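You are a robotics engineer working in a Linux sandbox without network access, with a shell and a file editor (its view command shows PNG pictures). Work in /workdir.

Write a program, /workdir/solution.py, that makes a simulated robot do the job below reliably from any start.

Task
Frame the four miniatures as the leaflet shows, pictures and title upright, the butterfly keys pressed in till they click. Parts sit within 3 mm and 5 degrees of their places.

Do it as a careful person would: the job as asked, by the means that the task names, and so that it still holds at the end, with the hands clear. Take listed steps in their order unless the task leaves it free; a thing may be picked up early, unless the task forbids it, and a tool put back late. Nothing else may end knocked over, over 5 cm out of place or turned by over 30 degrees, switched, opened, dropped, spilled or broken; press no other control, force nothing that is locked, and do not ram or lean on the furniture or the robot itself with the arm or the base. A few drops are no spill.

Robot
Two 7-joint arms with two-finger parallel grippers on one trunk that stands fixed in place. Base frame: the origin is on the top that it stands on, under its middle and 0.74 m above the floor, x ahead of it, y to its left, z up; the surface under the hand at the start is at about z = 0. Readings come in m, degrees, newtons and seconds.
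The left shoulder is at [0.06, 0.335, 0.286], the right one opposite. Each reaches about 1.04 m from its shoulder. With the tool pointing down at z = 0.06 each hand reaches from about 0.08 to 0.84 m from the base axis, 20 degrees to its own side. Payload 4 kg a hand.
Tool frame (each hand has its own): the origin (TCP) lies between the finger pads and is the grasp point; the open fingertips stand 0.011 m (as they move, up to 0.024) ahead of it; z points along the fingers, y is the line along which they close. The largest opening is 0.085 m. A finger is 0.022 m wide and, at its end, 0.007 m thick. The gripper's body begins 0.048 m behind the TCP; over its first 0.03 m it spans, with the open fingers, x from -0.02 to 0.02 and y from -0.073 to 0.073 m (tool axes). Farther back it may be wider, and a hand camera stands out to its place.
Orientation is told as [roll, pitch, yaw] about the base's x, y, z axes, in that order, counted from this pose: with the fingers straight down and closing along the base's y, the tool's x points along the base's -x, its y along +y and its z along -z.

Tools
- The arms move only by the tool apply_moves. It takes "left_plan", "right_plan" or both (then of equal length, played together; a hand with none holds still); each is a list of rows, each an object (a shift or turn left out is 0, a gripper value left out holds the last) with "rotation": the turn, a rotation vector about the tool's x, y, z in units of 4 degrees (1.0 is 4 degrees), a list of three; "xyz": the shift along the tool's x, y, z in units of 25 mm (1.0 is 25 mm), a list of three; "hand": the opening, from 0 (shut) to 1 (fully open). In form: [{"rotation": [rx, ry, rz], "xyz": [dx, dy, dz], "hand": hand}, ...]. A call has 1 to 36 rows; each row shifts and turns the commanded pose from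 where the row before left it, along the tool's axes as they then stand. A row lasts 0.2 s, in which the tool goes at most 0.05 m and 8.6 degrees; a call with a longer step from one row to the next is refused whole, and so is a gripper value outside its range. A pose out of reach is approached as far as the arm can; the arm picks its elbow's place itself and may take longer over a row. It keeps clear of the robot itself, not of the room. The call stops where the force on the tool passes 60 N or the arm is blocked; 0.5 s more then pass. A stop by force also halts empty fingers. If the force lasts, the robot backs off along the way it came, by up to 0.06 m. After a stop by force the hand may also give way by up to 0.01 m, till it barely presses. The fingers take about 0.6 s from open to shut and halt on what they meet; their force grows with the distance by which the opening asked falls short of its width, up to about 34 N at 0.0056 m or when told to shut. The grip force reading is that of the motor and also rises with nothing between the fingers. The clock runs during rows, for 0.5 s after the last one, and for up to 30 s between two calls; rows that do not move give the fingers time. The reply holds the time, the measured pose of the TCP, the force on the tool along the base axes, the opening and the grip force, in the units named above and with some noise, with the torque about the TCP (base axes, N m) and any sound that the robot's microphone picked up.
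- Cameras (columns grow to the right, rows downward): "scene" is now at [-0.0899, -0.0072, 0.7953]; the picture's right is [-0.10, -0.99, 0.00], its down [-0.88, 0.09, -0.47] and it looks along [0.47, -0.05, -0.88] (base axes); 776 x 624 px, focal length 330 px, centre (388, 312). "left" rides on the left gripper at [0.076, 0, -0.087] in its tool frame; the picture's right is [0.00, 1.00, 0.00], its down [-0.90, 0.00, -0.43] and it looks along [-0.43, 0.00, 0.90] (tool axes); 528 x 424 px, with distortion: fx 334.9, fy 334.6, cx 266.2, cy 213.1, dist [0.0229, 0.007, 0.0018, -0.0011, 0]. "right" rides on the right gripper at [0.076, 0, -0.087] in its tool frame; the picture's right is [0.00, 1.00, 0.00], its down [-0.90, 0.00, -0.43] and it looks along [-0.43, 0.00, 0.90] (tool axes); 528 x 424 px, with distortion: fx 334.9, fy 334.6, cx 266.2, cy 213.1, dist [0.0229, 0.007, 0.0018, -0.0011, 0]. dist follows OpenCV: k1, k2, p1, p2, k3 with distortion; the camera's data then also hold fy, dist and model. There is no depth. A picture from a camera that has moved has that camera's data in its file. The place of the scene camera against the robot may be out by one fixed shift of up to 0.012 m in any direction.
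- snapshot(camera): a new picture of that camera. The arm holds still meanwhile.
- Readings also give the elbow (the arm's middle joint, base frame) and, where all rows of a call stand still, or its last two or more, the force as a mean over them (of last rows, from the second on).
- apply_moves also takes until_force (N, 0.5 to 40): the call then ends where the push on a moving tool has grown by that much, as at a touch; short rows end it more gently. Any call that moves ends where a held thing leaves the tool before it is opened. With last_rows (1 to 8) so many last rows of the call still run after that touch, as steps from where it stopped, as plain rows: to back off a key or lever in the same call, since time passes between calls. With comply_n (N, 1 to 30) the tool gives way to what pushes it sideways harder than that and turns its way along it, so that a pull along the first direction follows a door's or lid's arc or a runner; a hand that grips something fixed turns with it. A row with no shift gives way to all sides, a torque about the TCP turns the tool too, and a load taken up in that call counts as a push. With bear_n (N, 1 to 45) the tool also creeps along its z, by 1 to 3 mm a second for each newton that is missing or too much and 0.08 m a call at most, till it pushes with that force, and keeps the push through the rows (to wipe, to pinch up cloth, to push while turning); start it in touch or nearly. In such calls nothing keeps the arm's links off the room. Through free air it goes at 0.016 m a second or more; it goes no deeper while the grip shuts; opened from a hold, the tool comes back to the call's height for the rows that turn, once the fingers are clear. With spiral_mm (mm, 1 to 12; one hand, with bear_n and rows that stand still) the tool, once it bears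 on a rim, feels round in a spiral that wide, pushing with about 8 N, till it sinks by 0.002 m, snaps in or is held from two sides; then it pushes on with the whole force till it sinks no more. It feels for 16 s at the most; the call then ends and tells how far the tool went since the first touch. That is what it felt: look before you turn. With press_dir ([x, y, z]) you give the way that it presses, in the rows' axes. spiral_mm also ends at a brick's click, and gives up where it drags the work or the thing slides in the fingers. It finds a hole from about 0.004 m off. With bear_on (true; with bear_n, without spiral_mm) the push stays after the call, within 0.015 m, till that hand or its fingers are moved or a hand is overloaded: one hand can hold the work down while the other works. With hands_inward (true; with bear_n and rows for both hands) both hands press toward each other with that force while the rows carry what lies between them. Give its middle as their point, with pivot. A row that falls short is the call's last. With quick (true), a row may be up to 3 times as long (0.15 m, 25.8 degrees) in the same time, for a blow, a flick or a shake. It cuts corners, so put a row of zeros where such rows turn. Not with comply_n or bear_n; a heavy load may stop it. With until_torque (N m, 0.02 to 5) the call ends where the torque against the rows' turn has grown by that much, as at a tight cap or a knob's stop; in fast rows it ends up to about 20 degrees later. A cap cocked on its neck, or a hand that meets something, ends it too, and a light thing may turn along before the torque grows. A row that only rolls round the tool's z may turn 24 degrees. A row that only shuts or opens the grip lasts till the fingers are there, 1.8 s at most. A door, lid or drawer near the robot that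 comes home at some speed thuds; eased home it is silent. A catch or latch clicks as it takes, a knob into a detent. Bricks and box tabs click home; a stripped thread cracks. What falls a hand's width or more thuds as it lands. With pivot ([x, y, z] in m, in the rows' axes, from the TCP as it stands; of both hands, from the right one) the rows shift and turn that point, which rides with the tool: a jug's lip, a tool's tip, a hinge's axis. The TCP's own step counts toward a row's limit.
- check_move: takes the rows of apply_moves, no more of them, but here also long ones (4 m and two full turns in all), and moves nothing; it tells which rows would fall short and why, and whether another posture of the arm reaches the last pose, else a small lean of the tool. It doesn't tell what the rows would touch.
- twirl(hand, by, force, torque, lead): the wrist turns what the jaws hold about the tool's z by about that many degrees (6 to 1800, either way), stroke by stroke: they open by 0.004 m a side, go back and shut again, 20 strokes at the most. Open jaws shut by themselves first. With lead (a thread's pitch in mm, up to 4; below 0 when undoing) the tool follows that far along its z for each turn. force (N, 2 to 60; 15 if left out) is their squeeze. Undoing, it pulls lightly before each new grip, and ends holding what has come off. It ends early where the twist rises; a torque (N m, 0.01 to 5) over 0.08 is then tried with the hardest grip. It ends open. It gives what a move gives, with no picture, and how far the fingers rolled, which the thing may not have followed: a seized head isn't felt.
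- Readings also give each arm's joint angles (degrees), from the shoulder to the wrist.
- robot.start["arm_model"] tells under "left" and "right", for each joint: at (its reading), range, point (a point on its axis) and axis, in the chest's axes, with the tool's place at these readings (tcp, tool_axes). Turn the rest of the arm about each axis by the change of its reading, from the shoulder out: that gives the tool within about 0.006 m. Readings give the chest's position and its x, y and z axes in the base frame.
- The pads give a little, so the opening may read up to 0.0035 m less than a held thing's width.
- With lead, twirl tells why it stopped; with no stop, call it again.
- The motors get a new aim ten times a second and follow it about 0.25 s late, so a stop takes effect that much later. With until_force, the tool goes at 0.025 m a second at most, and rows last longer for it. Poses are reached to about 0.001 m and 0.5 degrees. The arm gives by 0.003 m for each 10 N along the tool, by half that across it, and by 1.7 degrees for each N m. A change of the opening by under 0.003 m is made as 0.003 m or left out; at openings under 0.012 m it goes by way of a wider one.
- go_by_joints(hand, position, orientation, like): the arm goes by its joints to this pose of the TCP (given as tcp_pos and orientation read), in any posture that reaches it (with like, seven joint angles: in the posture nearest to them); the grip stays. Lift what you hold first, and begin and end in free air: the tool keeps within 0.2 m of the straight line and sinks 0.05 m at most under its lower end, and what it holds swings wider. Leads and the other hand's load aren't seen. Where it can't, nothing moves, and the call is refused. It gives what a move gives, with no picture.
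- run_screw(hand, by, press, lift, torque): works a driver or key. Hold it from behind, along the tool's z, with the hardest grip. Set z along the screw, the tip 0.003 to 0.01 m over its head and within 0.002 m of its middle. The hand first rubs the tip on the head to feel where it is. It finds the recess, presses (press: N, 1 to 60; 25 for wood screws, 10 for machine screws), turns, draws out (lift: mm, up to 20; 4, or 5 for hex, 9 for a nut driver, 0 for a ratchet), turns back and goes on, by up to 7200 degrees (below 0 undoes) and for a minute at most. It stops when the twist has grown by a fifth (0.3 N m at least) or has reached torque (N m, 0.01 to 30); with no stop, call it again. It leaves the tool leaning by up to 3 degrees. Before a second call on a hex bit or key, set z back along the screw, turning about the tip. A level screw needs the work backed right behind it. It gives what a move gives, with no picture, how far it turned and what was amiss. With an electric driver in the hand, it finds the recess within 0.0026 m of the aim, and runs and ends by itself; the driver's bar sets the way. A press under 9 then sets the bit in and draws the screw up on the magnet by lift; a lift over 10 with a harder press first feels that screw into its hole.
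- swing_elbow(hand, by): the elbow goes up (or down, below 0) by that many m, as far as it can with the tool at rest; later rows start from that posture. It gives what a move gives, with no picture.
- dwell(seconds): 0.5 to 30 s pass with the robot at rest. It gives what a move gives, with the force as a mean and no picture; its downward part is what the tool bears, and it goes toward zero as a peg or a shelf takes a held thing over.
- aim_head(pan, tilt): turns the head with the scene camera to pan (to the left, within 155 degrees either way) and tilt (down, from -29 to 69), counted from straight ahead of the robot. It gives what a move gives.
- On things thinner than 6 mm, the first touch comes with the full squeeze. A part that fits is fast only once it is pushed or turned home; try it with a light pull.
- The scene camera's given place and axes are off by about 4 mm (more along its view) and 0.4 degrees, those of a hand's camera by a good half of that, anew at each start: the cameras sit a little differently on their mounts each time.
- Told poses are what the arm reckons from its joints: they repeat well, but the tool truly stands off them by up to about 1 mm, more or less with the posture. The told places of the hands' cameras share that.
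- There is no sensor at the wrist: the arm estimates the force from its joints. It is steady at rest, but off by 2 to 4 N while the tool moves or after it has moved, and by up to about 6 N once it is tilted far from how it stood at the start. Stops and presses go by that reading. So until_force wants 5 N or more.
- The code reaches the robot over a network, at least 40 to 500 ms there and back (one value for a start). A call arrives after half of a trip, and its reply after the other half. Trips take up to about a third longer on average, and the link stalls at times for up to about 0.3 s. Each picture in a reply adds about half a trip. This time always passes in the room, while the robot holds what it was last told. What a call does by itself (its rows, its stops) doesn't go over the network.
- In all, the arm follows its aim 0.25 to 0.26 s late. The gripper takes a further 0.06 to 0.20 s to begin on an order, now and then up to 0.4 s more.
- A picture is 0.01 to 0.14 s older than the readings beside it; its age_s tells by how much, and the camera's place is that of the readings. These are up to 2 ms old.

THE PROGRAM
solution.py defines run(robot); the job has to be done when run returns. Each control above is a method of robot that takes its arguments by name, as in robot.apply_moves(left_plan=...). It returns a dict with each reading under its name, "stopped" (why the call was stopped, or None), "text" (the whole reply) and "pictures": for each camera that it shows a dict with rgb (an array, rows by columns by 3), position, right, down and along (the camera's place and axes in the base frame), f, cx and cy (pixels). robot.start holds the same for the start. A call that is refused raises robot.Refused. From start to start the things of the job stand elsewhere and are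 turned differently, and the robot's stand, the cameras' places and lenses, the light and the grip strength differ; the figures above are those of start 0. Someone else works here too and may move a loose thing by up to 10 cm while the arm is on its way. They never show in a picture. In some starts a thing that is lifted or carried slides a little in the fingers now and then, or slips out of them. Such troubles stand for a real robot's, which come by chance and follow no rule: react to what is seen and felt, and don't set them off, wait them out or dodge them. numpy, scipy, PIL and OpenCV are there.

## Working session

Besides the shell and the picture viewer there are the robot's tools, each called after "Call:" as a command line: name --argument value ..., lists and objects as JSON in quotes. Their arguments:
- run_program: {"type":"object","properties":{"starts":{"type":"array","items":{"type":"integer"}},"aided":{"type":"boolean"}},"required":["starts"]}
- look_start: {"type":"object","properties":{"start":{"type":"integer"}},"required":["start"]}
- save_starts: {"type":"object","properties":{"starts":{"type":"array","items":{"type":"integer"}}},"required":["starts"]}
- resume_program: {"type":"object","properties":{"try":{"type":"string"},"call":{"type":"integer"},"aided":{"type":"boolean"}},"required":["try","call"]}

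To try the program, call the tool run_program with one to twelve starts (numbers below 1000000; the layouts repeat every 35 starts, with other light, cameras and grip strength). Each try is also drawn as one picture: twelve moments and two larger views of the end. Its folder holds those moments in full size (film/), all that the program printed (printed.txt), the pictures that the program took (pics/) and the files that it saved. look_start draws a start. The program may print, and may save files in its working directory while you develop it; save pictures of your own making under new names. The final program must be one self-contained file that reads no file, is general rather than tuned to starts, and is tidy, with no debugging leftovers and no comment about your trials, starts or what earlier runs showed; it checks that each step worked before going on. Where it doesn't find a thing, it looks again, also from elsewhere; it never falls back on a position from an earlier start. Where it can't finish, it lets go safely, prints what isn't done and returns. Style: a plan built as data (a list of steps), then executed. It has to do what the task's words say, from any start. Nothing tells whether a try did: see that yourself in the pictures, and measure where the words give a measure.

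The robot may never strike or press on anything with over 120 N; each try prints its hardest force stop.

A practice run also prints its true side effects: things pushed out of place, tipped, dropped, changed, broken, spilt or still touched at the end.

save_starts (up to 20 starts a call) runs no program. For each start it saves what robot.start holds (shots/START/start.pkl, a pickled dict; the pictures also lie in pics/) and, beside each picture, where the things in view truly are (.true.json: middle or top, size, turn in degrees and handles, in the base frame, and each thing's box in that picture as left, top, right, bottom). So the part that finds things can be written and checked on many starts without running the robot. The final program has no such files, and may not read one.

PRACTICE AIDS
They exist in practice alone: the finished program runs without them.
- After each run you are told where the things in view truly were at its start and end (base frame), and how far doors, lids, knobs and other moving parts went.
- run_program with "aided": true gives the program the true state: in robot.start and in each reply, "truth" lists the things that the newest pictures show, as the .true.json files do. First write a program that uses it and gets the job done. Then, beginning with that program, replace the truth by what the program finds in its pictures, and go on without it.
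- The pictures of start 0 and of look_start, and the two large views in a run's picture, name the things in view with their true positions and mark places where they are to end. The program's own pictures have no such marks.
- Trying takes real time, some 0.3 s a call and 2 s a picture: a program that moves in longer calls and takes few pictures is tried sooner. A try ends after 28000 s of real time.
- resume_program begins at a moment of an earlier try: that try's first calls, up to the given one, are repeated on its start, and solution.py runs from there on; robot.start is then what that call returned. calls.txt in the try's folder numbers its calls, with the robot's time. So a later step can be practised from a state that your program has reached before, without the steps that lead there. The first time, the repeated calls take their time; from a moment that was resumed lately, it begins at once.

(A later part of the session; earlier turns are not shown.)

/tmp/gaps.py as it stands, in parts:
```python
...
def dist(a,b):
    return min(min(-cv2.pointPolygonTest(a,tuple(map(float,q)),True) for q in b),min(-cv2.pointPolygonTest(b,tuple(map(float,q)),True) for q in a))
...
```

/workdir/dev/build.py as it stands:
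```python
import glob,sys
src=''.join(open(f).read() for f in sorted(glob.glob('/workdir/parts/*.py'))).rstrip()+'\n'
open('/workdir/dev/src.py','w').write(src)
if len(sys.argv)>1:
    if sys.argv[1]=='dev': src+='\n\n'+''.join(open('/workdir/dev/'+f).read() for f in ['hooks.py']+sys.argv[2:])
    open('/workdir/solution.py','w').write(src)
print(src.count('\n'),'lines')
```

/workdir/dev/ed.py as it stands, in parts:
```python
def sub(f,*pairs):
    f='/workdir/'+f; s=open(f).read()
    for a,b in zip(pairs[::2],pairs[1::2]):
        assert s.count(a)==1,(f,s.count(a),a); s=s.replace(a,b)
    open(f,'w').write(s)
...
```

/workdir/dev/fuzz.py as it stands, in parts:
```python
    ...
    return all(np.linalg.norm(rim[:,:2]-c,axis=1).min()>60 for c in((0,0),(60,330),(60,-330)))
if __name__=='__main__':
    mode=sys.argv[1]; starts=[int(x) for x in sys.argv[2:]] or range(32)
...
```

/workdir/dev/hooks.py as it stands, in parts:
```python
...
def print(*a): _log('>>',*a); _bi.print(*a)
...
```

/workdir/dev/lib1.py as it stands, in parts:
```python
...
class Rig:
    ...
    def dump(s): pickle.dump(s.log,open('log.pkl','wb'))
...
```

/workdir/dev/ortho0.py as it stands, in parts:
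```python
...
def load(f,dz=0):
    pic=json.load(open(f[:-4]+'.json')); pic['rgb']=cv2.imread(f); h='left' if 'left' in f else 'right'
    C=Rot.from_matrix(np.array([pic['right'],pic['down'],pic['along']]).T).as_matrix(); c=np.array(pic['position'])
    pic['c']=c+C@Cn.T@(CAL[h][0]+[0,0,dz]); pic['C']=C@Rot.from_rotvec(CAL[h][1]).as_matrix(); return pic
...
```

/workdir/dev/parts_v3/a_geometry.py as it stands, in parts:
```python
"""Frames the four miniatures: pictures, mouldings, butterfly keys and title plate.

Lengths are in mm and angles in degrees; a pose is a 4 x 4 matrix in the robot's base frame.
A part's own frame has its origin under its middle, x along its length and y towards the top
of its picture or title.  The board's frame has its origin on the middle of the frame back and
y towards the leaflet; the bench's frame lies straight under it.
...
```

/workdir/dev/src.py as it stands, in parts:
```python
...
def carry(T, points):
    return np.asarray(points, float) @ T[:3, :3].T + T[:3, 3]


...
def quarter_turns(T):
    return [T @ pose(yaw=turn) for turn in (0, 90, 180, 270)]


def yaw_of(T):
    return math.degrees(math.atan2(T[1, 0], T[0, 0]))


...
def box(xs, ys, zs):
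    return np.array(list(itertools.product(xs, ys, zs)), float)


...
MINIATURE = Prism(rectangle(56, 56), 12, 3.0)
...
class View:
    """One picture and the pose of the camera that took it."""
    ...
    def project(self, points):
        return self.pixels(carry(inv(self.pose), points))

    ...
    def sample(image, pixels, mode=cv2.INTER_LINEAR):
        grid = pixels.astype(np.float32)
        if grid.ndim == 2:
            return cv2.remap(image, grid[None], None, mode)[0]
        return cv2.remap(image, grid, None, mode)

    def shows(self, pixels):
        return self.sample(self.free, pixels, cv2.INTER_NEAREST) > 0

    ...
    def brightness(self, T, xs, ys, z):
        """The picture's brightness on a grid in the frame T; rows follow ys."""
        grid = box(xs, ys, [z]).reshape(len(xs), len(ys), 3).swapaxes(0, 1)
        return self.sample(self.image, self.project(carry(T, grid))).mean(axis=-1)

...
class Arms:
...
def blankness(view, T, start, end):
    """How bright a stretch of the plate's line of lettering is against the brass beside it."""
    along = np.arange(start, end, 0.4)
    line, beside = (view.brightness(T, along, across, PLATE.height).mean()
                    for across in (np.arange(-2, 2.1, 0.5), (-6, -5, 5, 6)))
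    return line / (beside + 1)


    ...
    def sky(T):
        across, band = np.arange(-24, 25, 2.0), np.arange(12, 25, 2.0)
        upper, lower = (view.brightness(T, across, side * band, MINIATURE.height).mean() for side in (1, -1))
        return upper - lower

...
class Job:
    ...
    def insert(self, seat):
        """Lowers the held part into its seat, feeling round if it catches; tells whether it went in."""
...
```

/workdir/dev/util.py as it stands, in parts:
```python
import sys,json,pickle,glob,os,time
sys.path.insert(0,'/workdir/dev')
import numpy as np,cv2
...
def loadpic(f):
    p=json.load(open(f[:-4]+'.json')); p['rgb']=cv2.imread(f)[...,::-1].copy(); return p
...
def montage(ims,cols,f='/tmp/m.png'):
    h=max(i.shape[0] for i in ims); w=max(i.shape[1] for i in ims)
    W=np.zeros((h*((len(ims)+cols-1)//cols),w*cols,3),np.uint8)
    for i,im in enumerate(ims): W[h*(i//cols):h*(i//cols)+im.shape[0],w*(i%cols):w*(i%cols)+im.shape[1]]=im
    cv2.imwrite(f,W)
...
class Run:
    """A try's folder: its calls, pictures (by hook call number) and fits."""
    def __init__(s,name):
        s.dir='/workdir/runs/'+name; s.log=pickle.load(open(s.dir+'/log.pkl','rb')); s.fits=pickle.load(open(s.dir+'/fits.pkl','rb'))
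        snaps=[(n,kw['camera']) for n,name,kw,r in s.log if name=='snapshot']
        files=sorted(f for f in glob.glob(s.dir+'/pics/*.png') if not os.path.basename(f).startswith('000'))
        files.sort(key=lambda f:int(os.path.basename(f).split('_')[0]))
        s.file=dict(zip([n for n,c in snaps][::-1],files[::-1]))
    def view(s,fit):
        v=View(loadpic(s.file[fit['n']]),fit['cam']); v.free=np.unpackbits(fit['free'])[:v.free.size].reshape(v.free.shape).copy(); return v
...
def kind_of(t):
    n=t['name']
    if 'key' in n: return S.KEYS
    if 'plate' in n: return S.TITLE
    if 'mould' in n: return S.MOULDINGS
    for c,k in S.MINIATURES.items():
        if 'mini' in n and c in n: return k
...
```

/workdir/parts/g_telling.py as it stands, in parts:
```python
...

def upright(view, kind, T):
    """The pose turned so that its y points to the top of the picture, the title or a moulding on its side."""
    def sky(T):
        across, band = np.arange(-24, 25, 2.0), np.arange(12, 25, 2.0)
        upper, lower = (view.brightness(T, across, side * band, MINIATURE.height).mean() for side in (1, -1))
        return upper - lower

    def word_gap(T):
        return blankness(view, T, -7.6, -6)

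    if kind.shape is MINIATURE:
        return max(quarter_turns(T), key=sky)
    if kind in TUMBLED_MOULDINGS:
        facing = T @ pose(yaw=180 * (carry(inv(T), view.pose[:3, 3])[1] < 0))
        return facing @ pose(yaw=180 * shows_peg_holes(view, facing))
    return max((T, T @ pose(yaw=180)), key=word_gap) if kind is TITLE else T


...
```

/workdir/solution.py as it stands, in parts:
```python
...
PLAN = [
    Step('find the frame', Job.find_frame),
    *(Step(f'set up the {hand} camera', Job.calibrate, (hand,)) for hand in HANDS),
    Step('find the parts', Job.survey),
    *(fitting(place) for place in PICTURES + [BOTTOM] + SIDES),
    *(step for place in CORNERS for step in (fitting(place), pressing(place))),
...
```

View /tmp/m.png

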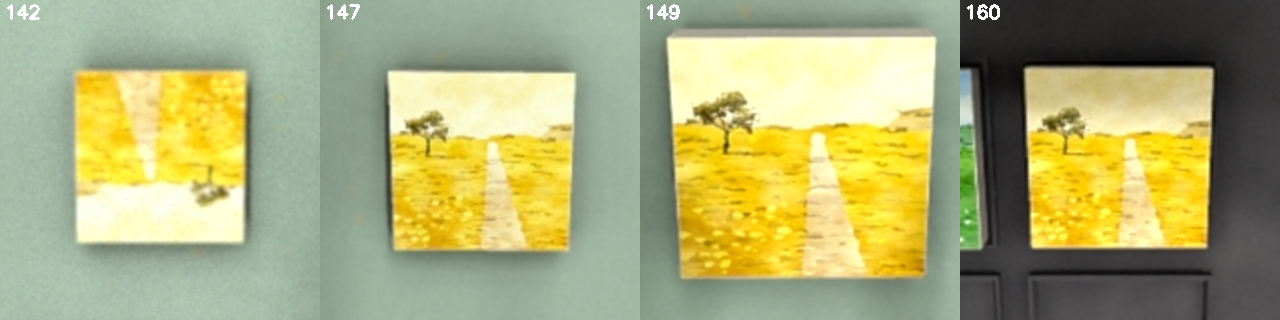

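```bash
cd /workdir && cat > /tmp/sky1.py <<'E'
import sys; sys.path.insert(0,'/workdir/dev')
from util import *
from multiprocessing import Pool
def one(name):
    rows=[]
    try: R=Run(name)
    except Exception as e: return rows
    L={n:(nm,kw,r) for n,nm,kw,r in R.log}; done=set()
    for f in R.fits:
        if f['shape']!='MINIATURE' or f['who'] not in('sits','lying','spot') or f['support']<0.6 or f['seen']<0.7: continue
        key=(f['n'],tuple((f['pose'][:2,3]/20).round()))
        if key in done: continue
        done.add(key)
        tr=[t for t in L[f['n']][2].get('truth',[]) if 'mini' in t['name'] and math.dist(np.array(t['centre'][:2])*1000,f['pose'][:2,3])<5 and t['tilt']<3]
        if not tr: continue
        t=tr[0]; T=min(quarter_turns(f['pose']),key=lambda T:abs((yaw_of(T)-t['yaw']+180)%360-180))
        n=f['ns'][0] if 'ns' in f else f['n']; cam=f['cams'][0] if 'cams' in f else f['cam']
        try: v=View(loadpic(R.file[n]),cam)
        except Exception: continue
        g=np.arange(-27,27.1,1.0); grid=box(g,g,[12]).reshape(len(g),len(g),3).swapaxes(0,1)
        px=v.project(carry(T,grid))
        rows.append(dict(run=name,n=n,who=f['who'],colour=t['name'].split()[0],im=v.sample(v.image,px).clip(0,255).astype(np.uint8),seen=f['seen']))
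    return rows
if __name__=='__main__':
    names=sorted(os.path.basename(d) for d in glob.glob('/workdir/runs/0*') if int(os.path.basename(d)[:3])>=22 and os.path.exists(d+'/fits.pkl'))
    print(len(names))
    with Pool(2) as P: rows=sum(P.map(one,names),[])
    pickle.dump(rows,open('/tmp/sky.pkl','wb')); print(len(rows))
E
time python3 /tmp/sky1.py
```

```text
58
616
real	0m15.332s
user	0m14.344s
sys	0m2.143s
```

```bash
cd /workdir && cat > /tmp/sky2.py <<'E'
import pickle,numpy as np,cv2,sys
sys.path.insert(0,'/workdir/dev')
from util import montage
rows=pickle.load(open('/tmp/sky.pkl','rb'))
def turns(im): return [np.rot90(im,k) for k in range(4)]
def feat(f):
    def g(im):
        a=f(im.astype(float)); return a[39:52,3:52].mean()-a[3:16,3:52].mean()
    return g
F={'mean':feat(lambda a:a.mean(-1)),'min':feat(lambda a:a.min(-1)),'logmin':feat(lambda a:np.log(a.min(-1)+20)),
   'pale':feat(lambda a:(a.min(-1)+10)/(a.max(-1)+10)),'blue':feat(lambda a:a[...,2]),'logmean':feat(lambda a:np.log(a.mean(-1)+10))}
ims=[]
for c in('green','yellow','red','blue'):
    rs=[r for r in rows if r['colour']==c]
    for name,f in F.items():
        S=np.array([[f(t) for t in turns(r['im'])] for r in rs]); m=S[:,0]-S[:,1:].max(1)
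        print(c,len(rs),name,'median %.2f'%np.median(m),'worst',np.round(np.sort(m)[:4]/np.median(m),2))
        if name=='mean': order=np.argsort(m)
    ims+=[cv2.resize(rs[i]['im'][::-1,:,::-1],None,fx=3,fy=3) for i in list(order[:5])+[order[len(order)//2],order[-1]]]
montage(ims,7)
E
python3 /tmp/sky2.py
```

```text
green 135 mean median 98.43 worst [0.64 0.7  0.74 0.78]
green 135 min median 118.50 worst [0.63 0.67 0.73 0.74]
green 135 logmin median 0.84 worst [0.71 0.85 0.85 0.87]
green 135 pale median 0.36 worst [0.77 0.79 0.79 0.82]
green 135 blue median 149.02 worst [0.76 0.77 0.8  0.8 ]
green 135 logmean median 0.60 worst [0.7  0.81 0.81 0.82]
yellow 178 mean median 40.41 worst [-0.24 -0.17  0.27  0.49]
yellow 178 min median 103.59 worst [0.55 0.6  0.7  0.75]
yellow 178 logmin median 0.96 worst [0.38 0.42 0.43 0.47]
yellow 178 pale median 0.42 worst [0.72 0.78 0.8  0.81]
yellow 178 blue median 103.59 worst [0.55 0.6  0.7  0.75]
yellow 178 logmean median 0.19 worst [-0.37 -0.26  0.23  0.35]
red 136 mean median 84.52 worst [-0.18  0.73  0.78  0.81]
red 136 min median 85.37 worst [0.37 0.76 0.78 0.8 ]
red 136 logmin median 1.00 worst [-0.09  0.76  0.77  0.85]
red 136 pale median 0.28 worst [-0.74  0.82  0.83  0.83]
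red 136 blue median 85.37 worst [0.37 0.76 0.78 0.8 ]
red 136 logmean median 0.63 worst [-1.8   0.71  0.72  0.78]
blue 167 mean median 17.89 worst [0.11 0.13 0.14 0.23]
blue 167 min median 31.63 worst [0.61 0.62 0.62 0.64]
blue 167 logmin median 0.29 worst [0.68 0.68 0.71 0.71]
blue 167 pale median 0.16 worst [0.84 0.86 0.87 0.87]
blue 167 blue median -0.07 worst [281.36 274.17 268.48 267.64]
blue 167 logmean median 0.12 worst [0.16 0.17 0.18 0.25]
```

View /tmp/m.png

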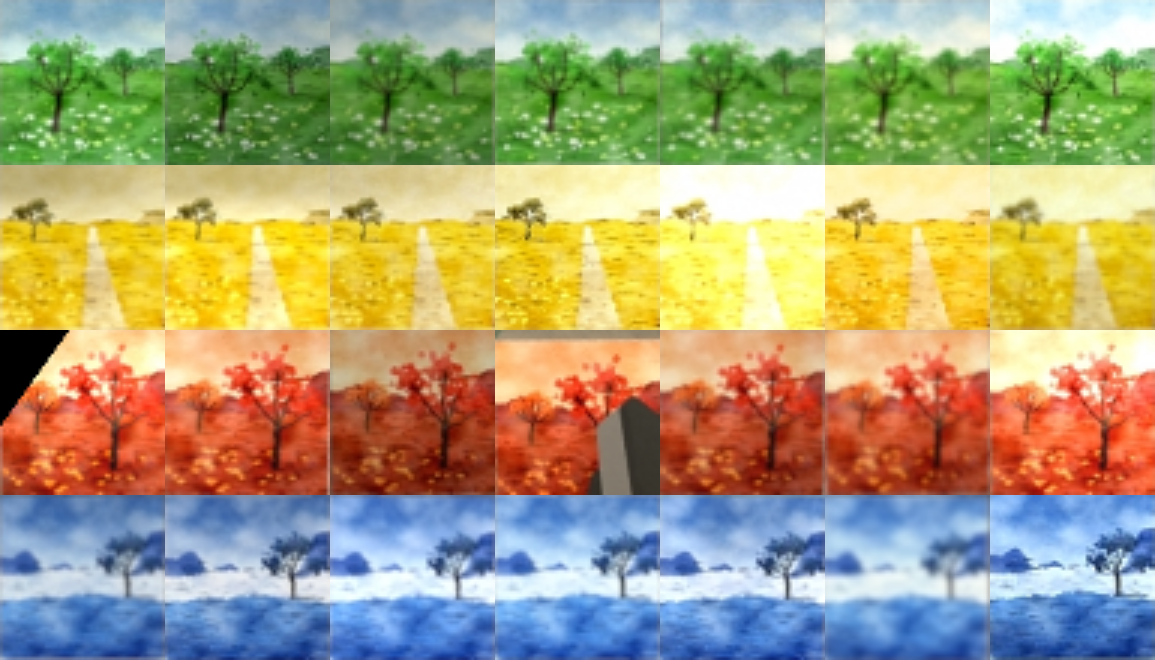

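```bash
cd /workdir && cat > /tmp/sky3.py <<'E'
import pickle,numpy as np
rows=pickle.load(open('/tmp/sky.pkl','rb'))
def turns(im): return [np.rot90(im,k) for k in range(4)]
def feat(lo,hi):
    def g(im):
        a=im.astype(float); w=(a.max(-1)>3)+1e-6; a=a.min(-1)/(a.max(-1)+10)
        u=(slice(27+lo,28+hi),slice(3,52)); d=(slice(27-hi,28-lo),slice(3,52))
        return np.average(a[u],weights=w[u])-np.average(a[d],weights=w[d])
    return g
for band in ((12,24),(8,24),(6,20),(8,18),(4,24)):
  out=[]
  for c in('green','yellow','red','blue'):
    rs=[r for r in rows if r['colour']==c]; f=feat(*band)
    S=np.array([[f(t) for t in turns(r['im'])] for r in rs]); m=S[:,0]-S[:,1:].max(1)
    out.append('%s med %.2f min %.2f'%(c,np.median(m),m.min()))
  print(band,*out,sep=' | ')
E
python3 /tmp/sky3.py
```

```text
(12, 24) | green med 0.37 min 0.29 | yellow med 0.42 min 0.31 | red med 0.29 min -0.13 | blue med 0.16 min 0.14
(8, 24) | green med 0.33 min 0.26 | yellow med 0.36 min 0.25 | red med 0.25 min -0.15 | blue med 0.14 min 0.12
(6, 20) | green med 0.30 min 0.23 | yellow med 0.26 min 0.17 | red med 0.20 min -0.16 | blue med 0.11 min 0.09
(8, 18) | green med 0.32 min 0.25 | yellow med 0.33 min 0.19 | red med 0.20 min -0.17 | blue med 0.15 min 0.12
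(4, 24) | green med 0.28 min 0.22 | yellow med 0.24 min 0.17 | red med 0.21 min -0.15 | blue med 0.08 min 0.05
```

```bash
cd /workdir && python3 - <<'E'
import sys; sys.path.insert(0,'/workdir/dev')
from ed import *
sub('parts/g_telling.py',
"""def upright(view, kind, T):""",
"""def paleness(view, T, side):
    \"\"\"How pale the upper (1) or lower (-1) band of a miniature is, whatever shadow falls on it.\"\"\"
    pixels = view.project(carry(T, box(range(-24, 25, 2), side * np.arange(12, 25, 2), [MINIATURE.height])))
    colours = view.sample(view.image, pixels)
    return np.average(colours.min(axis=1) / (colours.max(axis=1) + 10), weights=view.shows(pixels) + 1e-6)


def upright(view, kind, T):""",
"""        across, band = np.arange(-24, 25, 2.0), np.arange(12, 25, 2.0)
        upper, lower = (view.brightness(T, across, side * band, MINIATURE.height).mean() for side in (1, -1))
        return upper - lower
""","""        return paleness(view, T, 1) - paleness(view, T, -1)
""")
E
python3 dev/build.py && cat > /tmp/sky4.py <<'E'
import sys; sys.path.insert(0,'/workdir/dev')
from util import *
from multiprocessing import Pool
def one(name):
    rows=[]
    try: R=Run(name)
    except Exception as e: return rows
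    L={n:(nm,kw,r) for n,nm,kw,r in R.log}; done=set()
    for f in R.fits:
        if f['shape']!='MINIATURE' or f['who'] not in('sits','lying','spot','inspect') or f['support']<0.55 or f['seen']<0.7: continue
        key=(f['n'],tuple((f['pose'][:2,3]/20).round()))
        if key in done: continue
        done.add(key)
        tr=[t for t in L[f['n']][2].get('truth',[]) if 'mini' in t['name'] and math.dist(np.array(t['centre'][:2])*1000,f['pose'][:2,3])<5 and t['tilt']<3]
        if not tr: continue
        t=tr[0]; T=min(quarter_turns(f['pose']),key=lambda T:abs((yaw_of(T)-t['yaw']+180)%360-180))
        try: v=R.view(f)
        except Exception: continue
        s=[paleness(v,Q,1)-paleness(v,Q,-1) for Q in quarter_turns(T)]
        rows.append((t['name'].split()[0],s[0]-max(s[1:]),name,f['n'],f['who'],round(f['seen'],2)))
    return rows
if __name__=='__main__':
    names=sorted(os.path.basename(d) for d in glob.glob('/workdir/runs/0*') if int(os.path.basename(d)[:3])>=14 and os.path.exists(d+'/fits.pkl'))
    with Pool(2) as P: rows=sum(P.map(one,names),[])
    for c in('green','yellow','red','blue'):
        rs=sorted((r for r in rows if r[0]==c),key=lambda r:r[1]); print(c,len(rs),'median %.2f'%rs[len(rs)//2][1],[(round(float(r[1]),2),*r[2:5],float(r[5])) for r in rs[:3]])
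E
time python3 /tmp/sky4.py
```

```text
1821 lines
green 297 median 0.38 [(0.28, '030_start191', 37, 'sits', 1.0), (0.29, '015_start11', 42, 'sits', 1.0), (0.29, '032_start221', 40, 'sits', 1.0)]
yellow 325 median 0.42 [(0.3, '017_start8', 31, 'inspect', 0.72), (0.31, '016_start8', 31, 'inspect', 0.72), (0.31, '026_start126', 218, 'lying', 1.0)]
red 325 median 0.29 [(0.15, '029_start21', 178, 'inspect', 0.74), (0.17, '033_start258', 71, 'inspect', 0.81), (0.23, '017_start9', 358, 'inspect', 0.73)]
blue 371 median 0.17 [(0.1, '018_start47', 146, 'inspect', 0.87), (0.1, '018_start47', 132, 'inspect', 0.87), (0.12, '015_start18', 26, 'inspect', 0.71)]
real	0m30.843s
user	0m30.048s
sys	0m3.244s
```

```bash
cd /workdir && cat > /tmp/word.py <<'E'
import sys; sys.path.insert(0,'/workdir/dev')
from util import *
from multiprocessing import Pool
def one(name):
    rows=[]
    try: R=Run(name)
    except Exception as e: return rows
    L={n:(nm,kw,r) for n,nm,kw,r in R.log}; done=set()
    for f in sorted(R.fits,key=lambda f:-f['support']):
        if f['shape']!='PLATE' or f['who'] not in('sits','lying','spot') or f['support']<0.55 or f['seen']<0.7: continue
        key=(f['n'],tuple((f['pose'][:2,3]/20).round()))
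        if key in done: continue
        done.add(key)
        tr=[t for t in L[f['n']][2].get('truth',[]) if 'plate' in t['name'] and math.dist(np.array(t['centre'][:2])*1000,f['pose'][:2,3])<5 and t['tilt']<3]
        if not tr: continue
        t=tr[0]; T=min(quarter_turns(f['pose']),key=lambda T:abs((yaw_of(T)-t['yaw']+180)%360-180))
        try: v=R.view(f)
        except Exception: continue
        s=[blankness(v,Q,-7.6,-6) for Q in quarter_turns(T)[::2]]
        rows.append((round(float(s[0]-s[1]),3),name,f['n'],f['who'],round(float(f['seen']),2),round(float(f['support']),2),round(float(blankness(v,T,-26,26)),2)))
    return rows
if __name__=='__main__':
    names=sorted(os.path.basename(d) for d in glob.glob('/workdir/runs/0*') if int(os.path.basename(d)[:3])>=14 and os.path.exists(d+'/fits.pkl'))
    with Pool(2) as P: rows=sorted(sum(P.map(one,names),[]))
    print(len(rows),rows[len(rows)//2]); [print(r) for r in rows[:10]]; print(sorted(r[-1] for r in rows)[-8:])
E
python3 /tmp/word.py
```

```text
262 (0.136, '020_start85', 257, 'sits', 1.0, 0.95, 0.77)
(0.057, '025_start56', 348, 'lying', 1.0, 0.95, 0.84)
(0.061, '030_start196', 257, 'lying', 1.0, 0.95, 0.85)
(0.065, '026_start21', 246, 'lying', 1.0, 0.94, 0.84)
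(0.07, '025_start91', 353, 'lying', 1.0, 0.95, 0.85)
(0.073, '019_start70', 258, 'sits', 1.0, 0.94, 0.82)
(0.077, '020_start73', 259, 'sits', 1.0, 0.98, 0.84)
(0.079, '021_start115', 275, 'sits', 1.0, 0.97, 0.83)
(0.082, '026_start161', 268, 'sits', 1.0, 0.9, 0.84)
(0.082, '026_start56', 252, 'lying', 1.0, 0.92, 0.84)
(0.083, '026_start65', 266, 'sits', 0.91, 0.95, 0.8)
[0.84, 0.84, 0.84, 0.85, 0.85, 0.85, 0.85, 0.86]
```

```bash
cd /workdir && (python3 dev/fuzz.py whole $(seq 0 15) > /tmp/f1.txt & python3 dev/fuzz.py whole $(seq 16 31) > /tmp/f2.txt; wait); cat /tmp/f1.txt /tmp/f2.txt | cut -c1-220; python3 dev/build.py dev && python3 dev/smoke.py | grep -v " top$" | cut -c1-100 | head -8
```

```text
0 legs [ 0 19  9  2] route 0.3s 11s skirt [3, 2, 1, 1, 3] []
1 legs [ 0 17  9  3] route 0.6s 13s skirt [3, 3, 2, 2, 3] []
2 legs [ 0 17 11  2] route 0.5s 12s skirt [3, 2, 1, 2, 3] []
3 legs [ 0 18 10  0  1] route 0.4s 10s skirt [2, 2, 1, 4, 2] []
4 legs [ 0 19  9] route 0.2s 12s skirt [2, 2, 2, 2, 1] []
5 legs [ 0 19 10] route 0.2s 11s skirt [1, 1, 1, 2, 2] []
6 legs [ 0 20  8  0  0  1] route 0.5s 12s skirt [2, 2, 1, 1, 5] []
7 legs [ 0 16 13  1] route 0.4s 11s skirt [3, 2, 1, 2, 2] []
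8 legs [ 0 18 10] route 0.1s 12s skirt [2, 1, 2, 2, 2] []
9 legs [ 0 18  8  0  1] route 0.5s 11s skirt [2, 2, 2, 2, 4] []
10 legs [ 0 22  3  2] route 0.7s 10s skirt [3, 1, 1, 2, 3] []
11 legs [ 0 20 11] route 0.1s 24s skirt [1, 2, 1, 2, 2] ['title plate:r25']
12 legs [ 0 17 13  2] route 0.4s 9s skirt [2, 1, 1, 3, 2] []
13 legs [ 0 21  8  1] route 0.4s 26s skirt [1, 2, 1, 1, 3] []
14 legs [ 0 17 10  2  1] route 0.4s 11s skirt [3, 3, 2, 2, 4] []
15 legs [ 0 20  8] route 0.1s 10s skirt [2, 2, 1, 2, 2] []
16 legs [ 0 21  8  1] route 0.1s 10s skirt [2, 1, 2, 2, 2] []
17 legs [ 0 17 12] route 0.1s 11s skirt [2, 2, 1, 2, 2] []
18 legs [ 0 15 10  1] route 0.3s 9s skirt [3, 2, 2, 2] []
19 legs [ 0 19  7  2] route 0.4s 11s skirt [3, 2, 1, 2, 3] []
20 legs [ 0 22 13] route 0.2s 13s skirt [1, 1, 1, 1, 2, 0] ['pinned moulding:r10*', 'bottom right key:r21*']
21 legs [ 0 24  6  1  1] route 0.6s 17s skirt [3, 1, 1, 1, 4] ['pinned moulding:l30*']
22 legs [ 0 15  9  0  1] route 0.4s 9s skirt [4, 0, 1, 2] []
23 legs [ 0 14 18  1] route 0.4s 13s skirt [2, 2, 1, 2, 3] []
24 legs [ 0 21 10  2] route 0.3s 27s skirt [3, 1, 1, 1, 3] ['pinned moulding:r12*']
25 legs [ 0 19 10  0  1] route 0.4s 13s skirt [2, 1, 1, 1, 4] []
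26 legs [ 0 15 15  1  0  1] route 0.6s 12s skirt [3, 2, 2, 2, 5] []
27 legs [ 0 17 10  2  1] route 0.5s 13s skirt [3, 2, 1, 3, 4] []
28 legs [ 0 17 13] route 0.1s 11s skirt [1, 2, 1, 2, 2] []
29 legs [ 0 19  8  2  1] route 0.5s 12s skirt [3, 3, 1, 1, 4] []
30 legs [ 0 18 12  1] route 0.3s 25s skirt [2, 2, 1, 2, 3] []
31 legs [ 0 17 15] route 0.5s 11s skirt [0, 1, 1, 2, 0] []
1877 lines
182 {'resting', 'right_face', 'lying', 'held_pose'}
     fit held moulding [298.33, -58.6, 61.39, 0.19, -0.16, -90.01] d [2.68, -0.07, -1.59, -0.01, -0.
butterfly key 13 left cost 23 [ 176. -150.    5.   70.    0.  -90.] 0.1s
butterfly key 13 left cost 19 [440. 216.   5.  70.   0.   0.] 0.1s
butterfly key 12.4 left cost 18 [ 164. -270.    6.   70.    0.   90.] 0.1s
butterfly key 12.4 left cost 19 [440. 216.   6.  70.   0.   0.] 0.1s
butterfly key 22 left cost 18 [ 160. -270.    6.   70.    0.   90.] 0.1s
butterfly key 22 left cost 19 [440. 220.   6.  70.   0.   0.] 0.1s
```

```bash
cd /workdir && python3 - <<'E'
import sys; sys.path.insert(0,'/workdir/dev')
from ed import *
sub('parts/a_geometry.py','''"""Frames the four miniatures: pictures, mouldings, butterfly keys and title plate.

''','''"""Frames the four miniatures: pictures, mouldings, butterfly keys and title plate.

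The steps are listed in PLAN, at the end.  Each one checks its result and is tried again after trouble.

''')
E
python3 dev/build.py && python3 dev/build.py final && rm -rf dev/parts_v4 && cp -r parts dev/parts_v4 && cp solution.py dev/final_v3.py && python3 dev/smoke.py | grep -c . ; awk 'length>120' solution.py; python3 -m pyflakes solution.py 2>&1 | head; grep -n "open(\|pickle\|truth\|import \|print(" solution.py; sed -n '/^TUMBLED_MINI/,/^TILT_COST/p' solution.py; python3 -c "
import random; r=random.SystemRandom(); s=[r.randrange(1000,1000000) for _ in range(12)]; print(s,[x%35 for x in s])"
```

```text
1823 lines
1823 lines
30
python3.13: No module named pyflakes
10:import contextlib
11:import functools
12:import itertools
13:import math
14:from dataclasses import dataclass, replace
16:import cv2
17:import numpy as np
18:from scipy.optimize import least_squares, linear_sum_assignment
19:from scipy.sparse.csgraph import dijkstra
20:from scipy.spatial.transform import Rotation
1769:                print(f'{step.title}: {trouble}')
1823:        print('Not done: ' + '; '.join(step.title for step in left) if left else 'The miniatures are framed.')
TUMBLED_MINIATURES = [replace(kind, colour='canvas', offsets=(0,), max_tilt=40, tumbled=True, **way)
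                      for kind in MINIATURES.values()
                      for way in ({'tips': (2.5,), 'roll': 87, 'min_tilt': -47},
                                  {'tips': (16,), 'roll': 50, 'shape': MINIATURE_ON_EDGE, 'period': 180})]
KINDS = [*MINIATURES.values(), MOULDINGS, KEYS, TITLE,
         *TUMBLED_MINIATURES, *TUMBLED_MOULDINGS, *TUMBLED_KEYS, *TUMBLED_TITLES]
# How each kind is sought from high above: the steps in place and turn, and the least score.
SURVEY = ([(MOULDINGS, 3, 4, 0.68)] + [(kind, 3, 10, 0.62) for kind in MINIATURES.values()]
          + [(TITLE, 2, 8, 0.7), (KEYS, 2, 30, 0.9)])
TILT_COST = {0: 0, 10: 2, 20: 4, -10: 5, 30: 6, -20: 9, 40: 10}
[773359, 727556, 432947, 430334, 753693, 192350, 523190, 777227, 112665, 453909, 142091, 252851] [34, 11, 32, 9, 3, 25, 10, 17, 0, 29, 26, 11]
```

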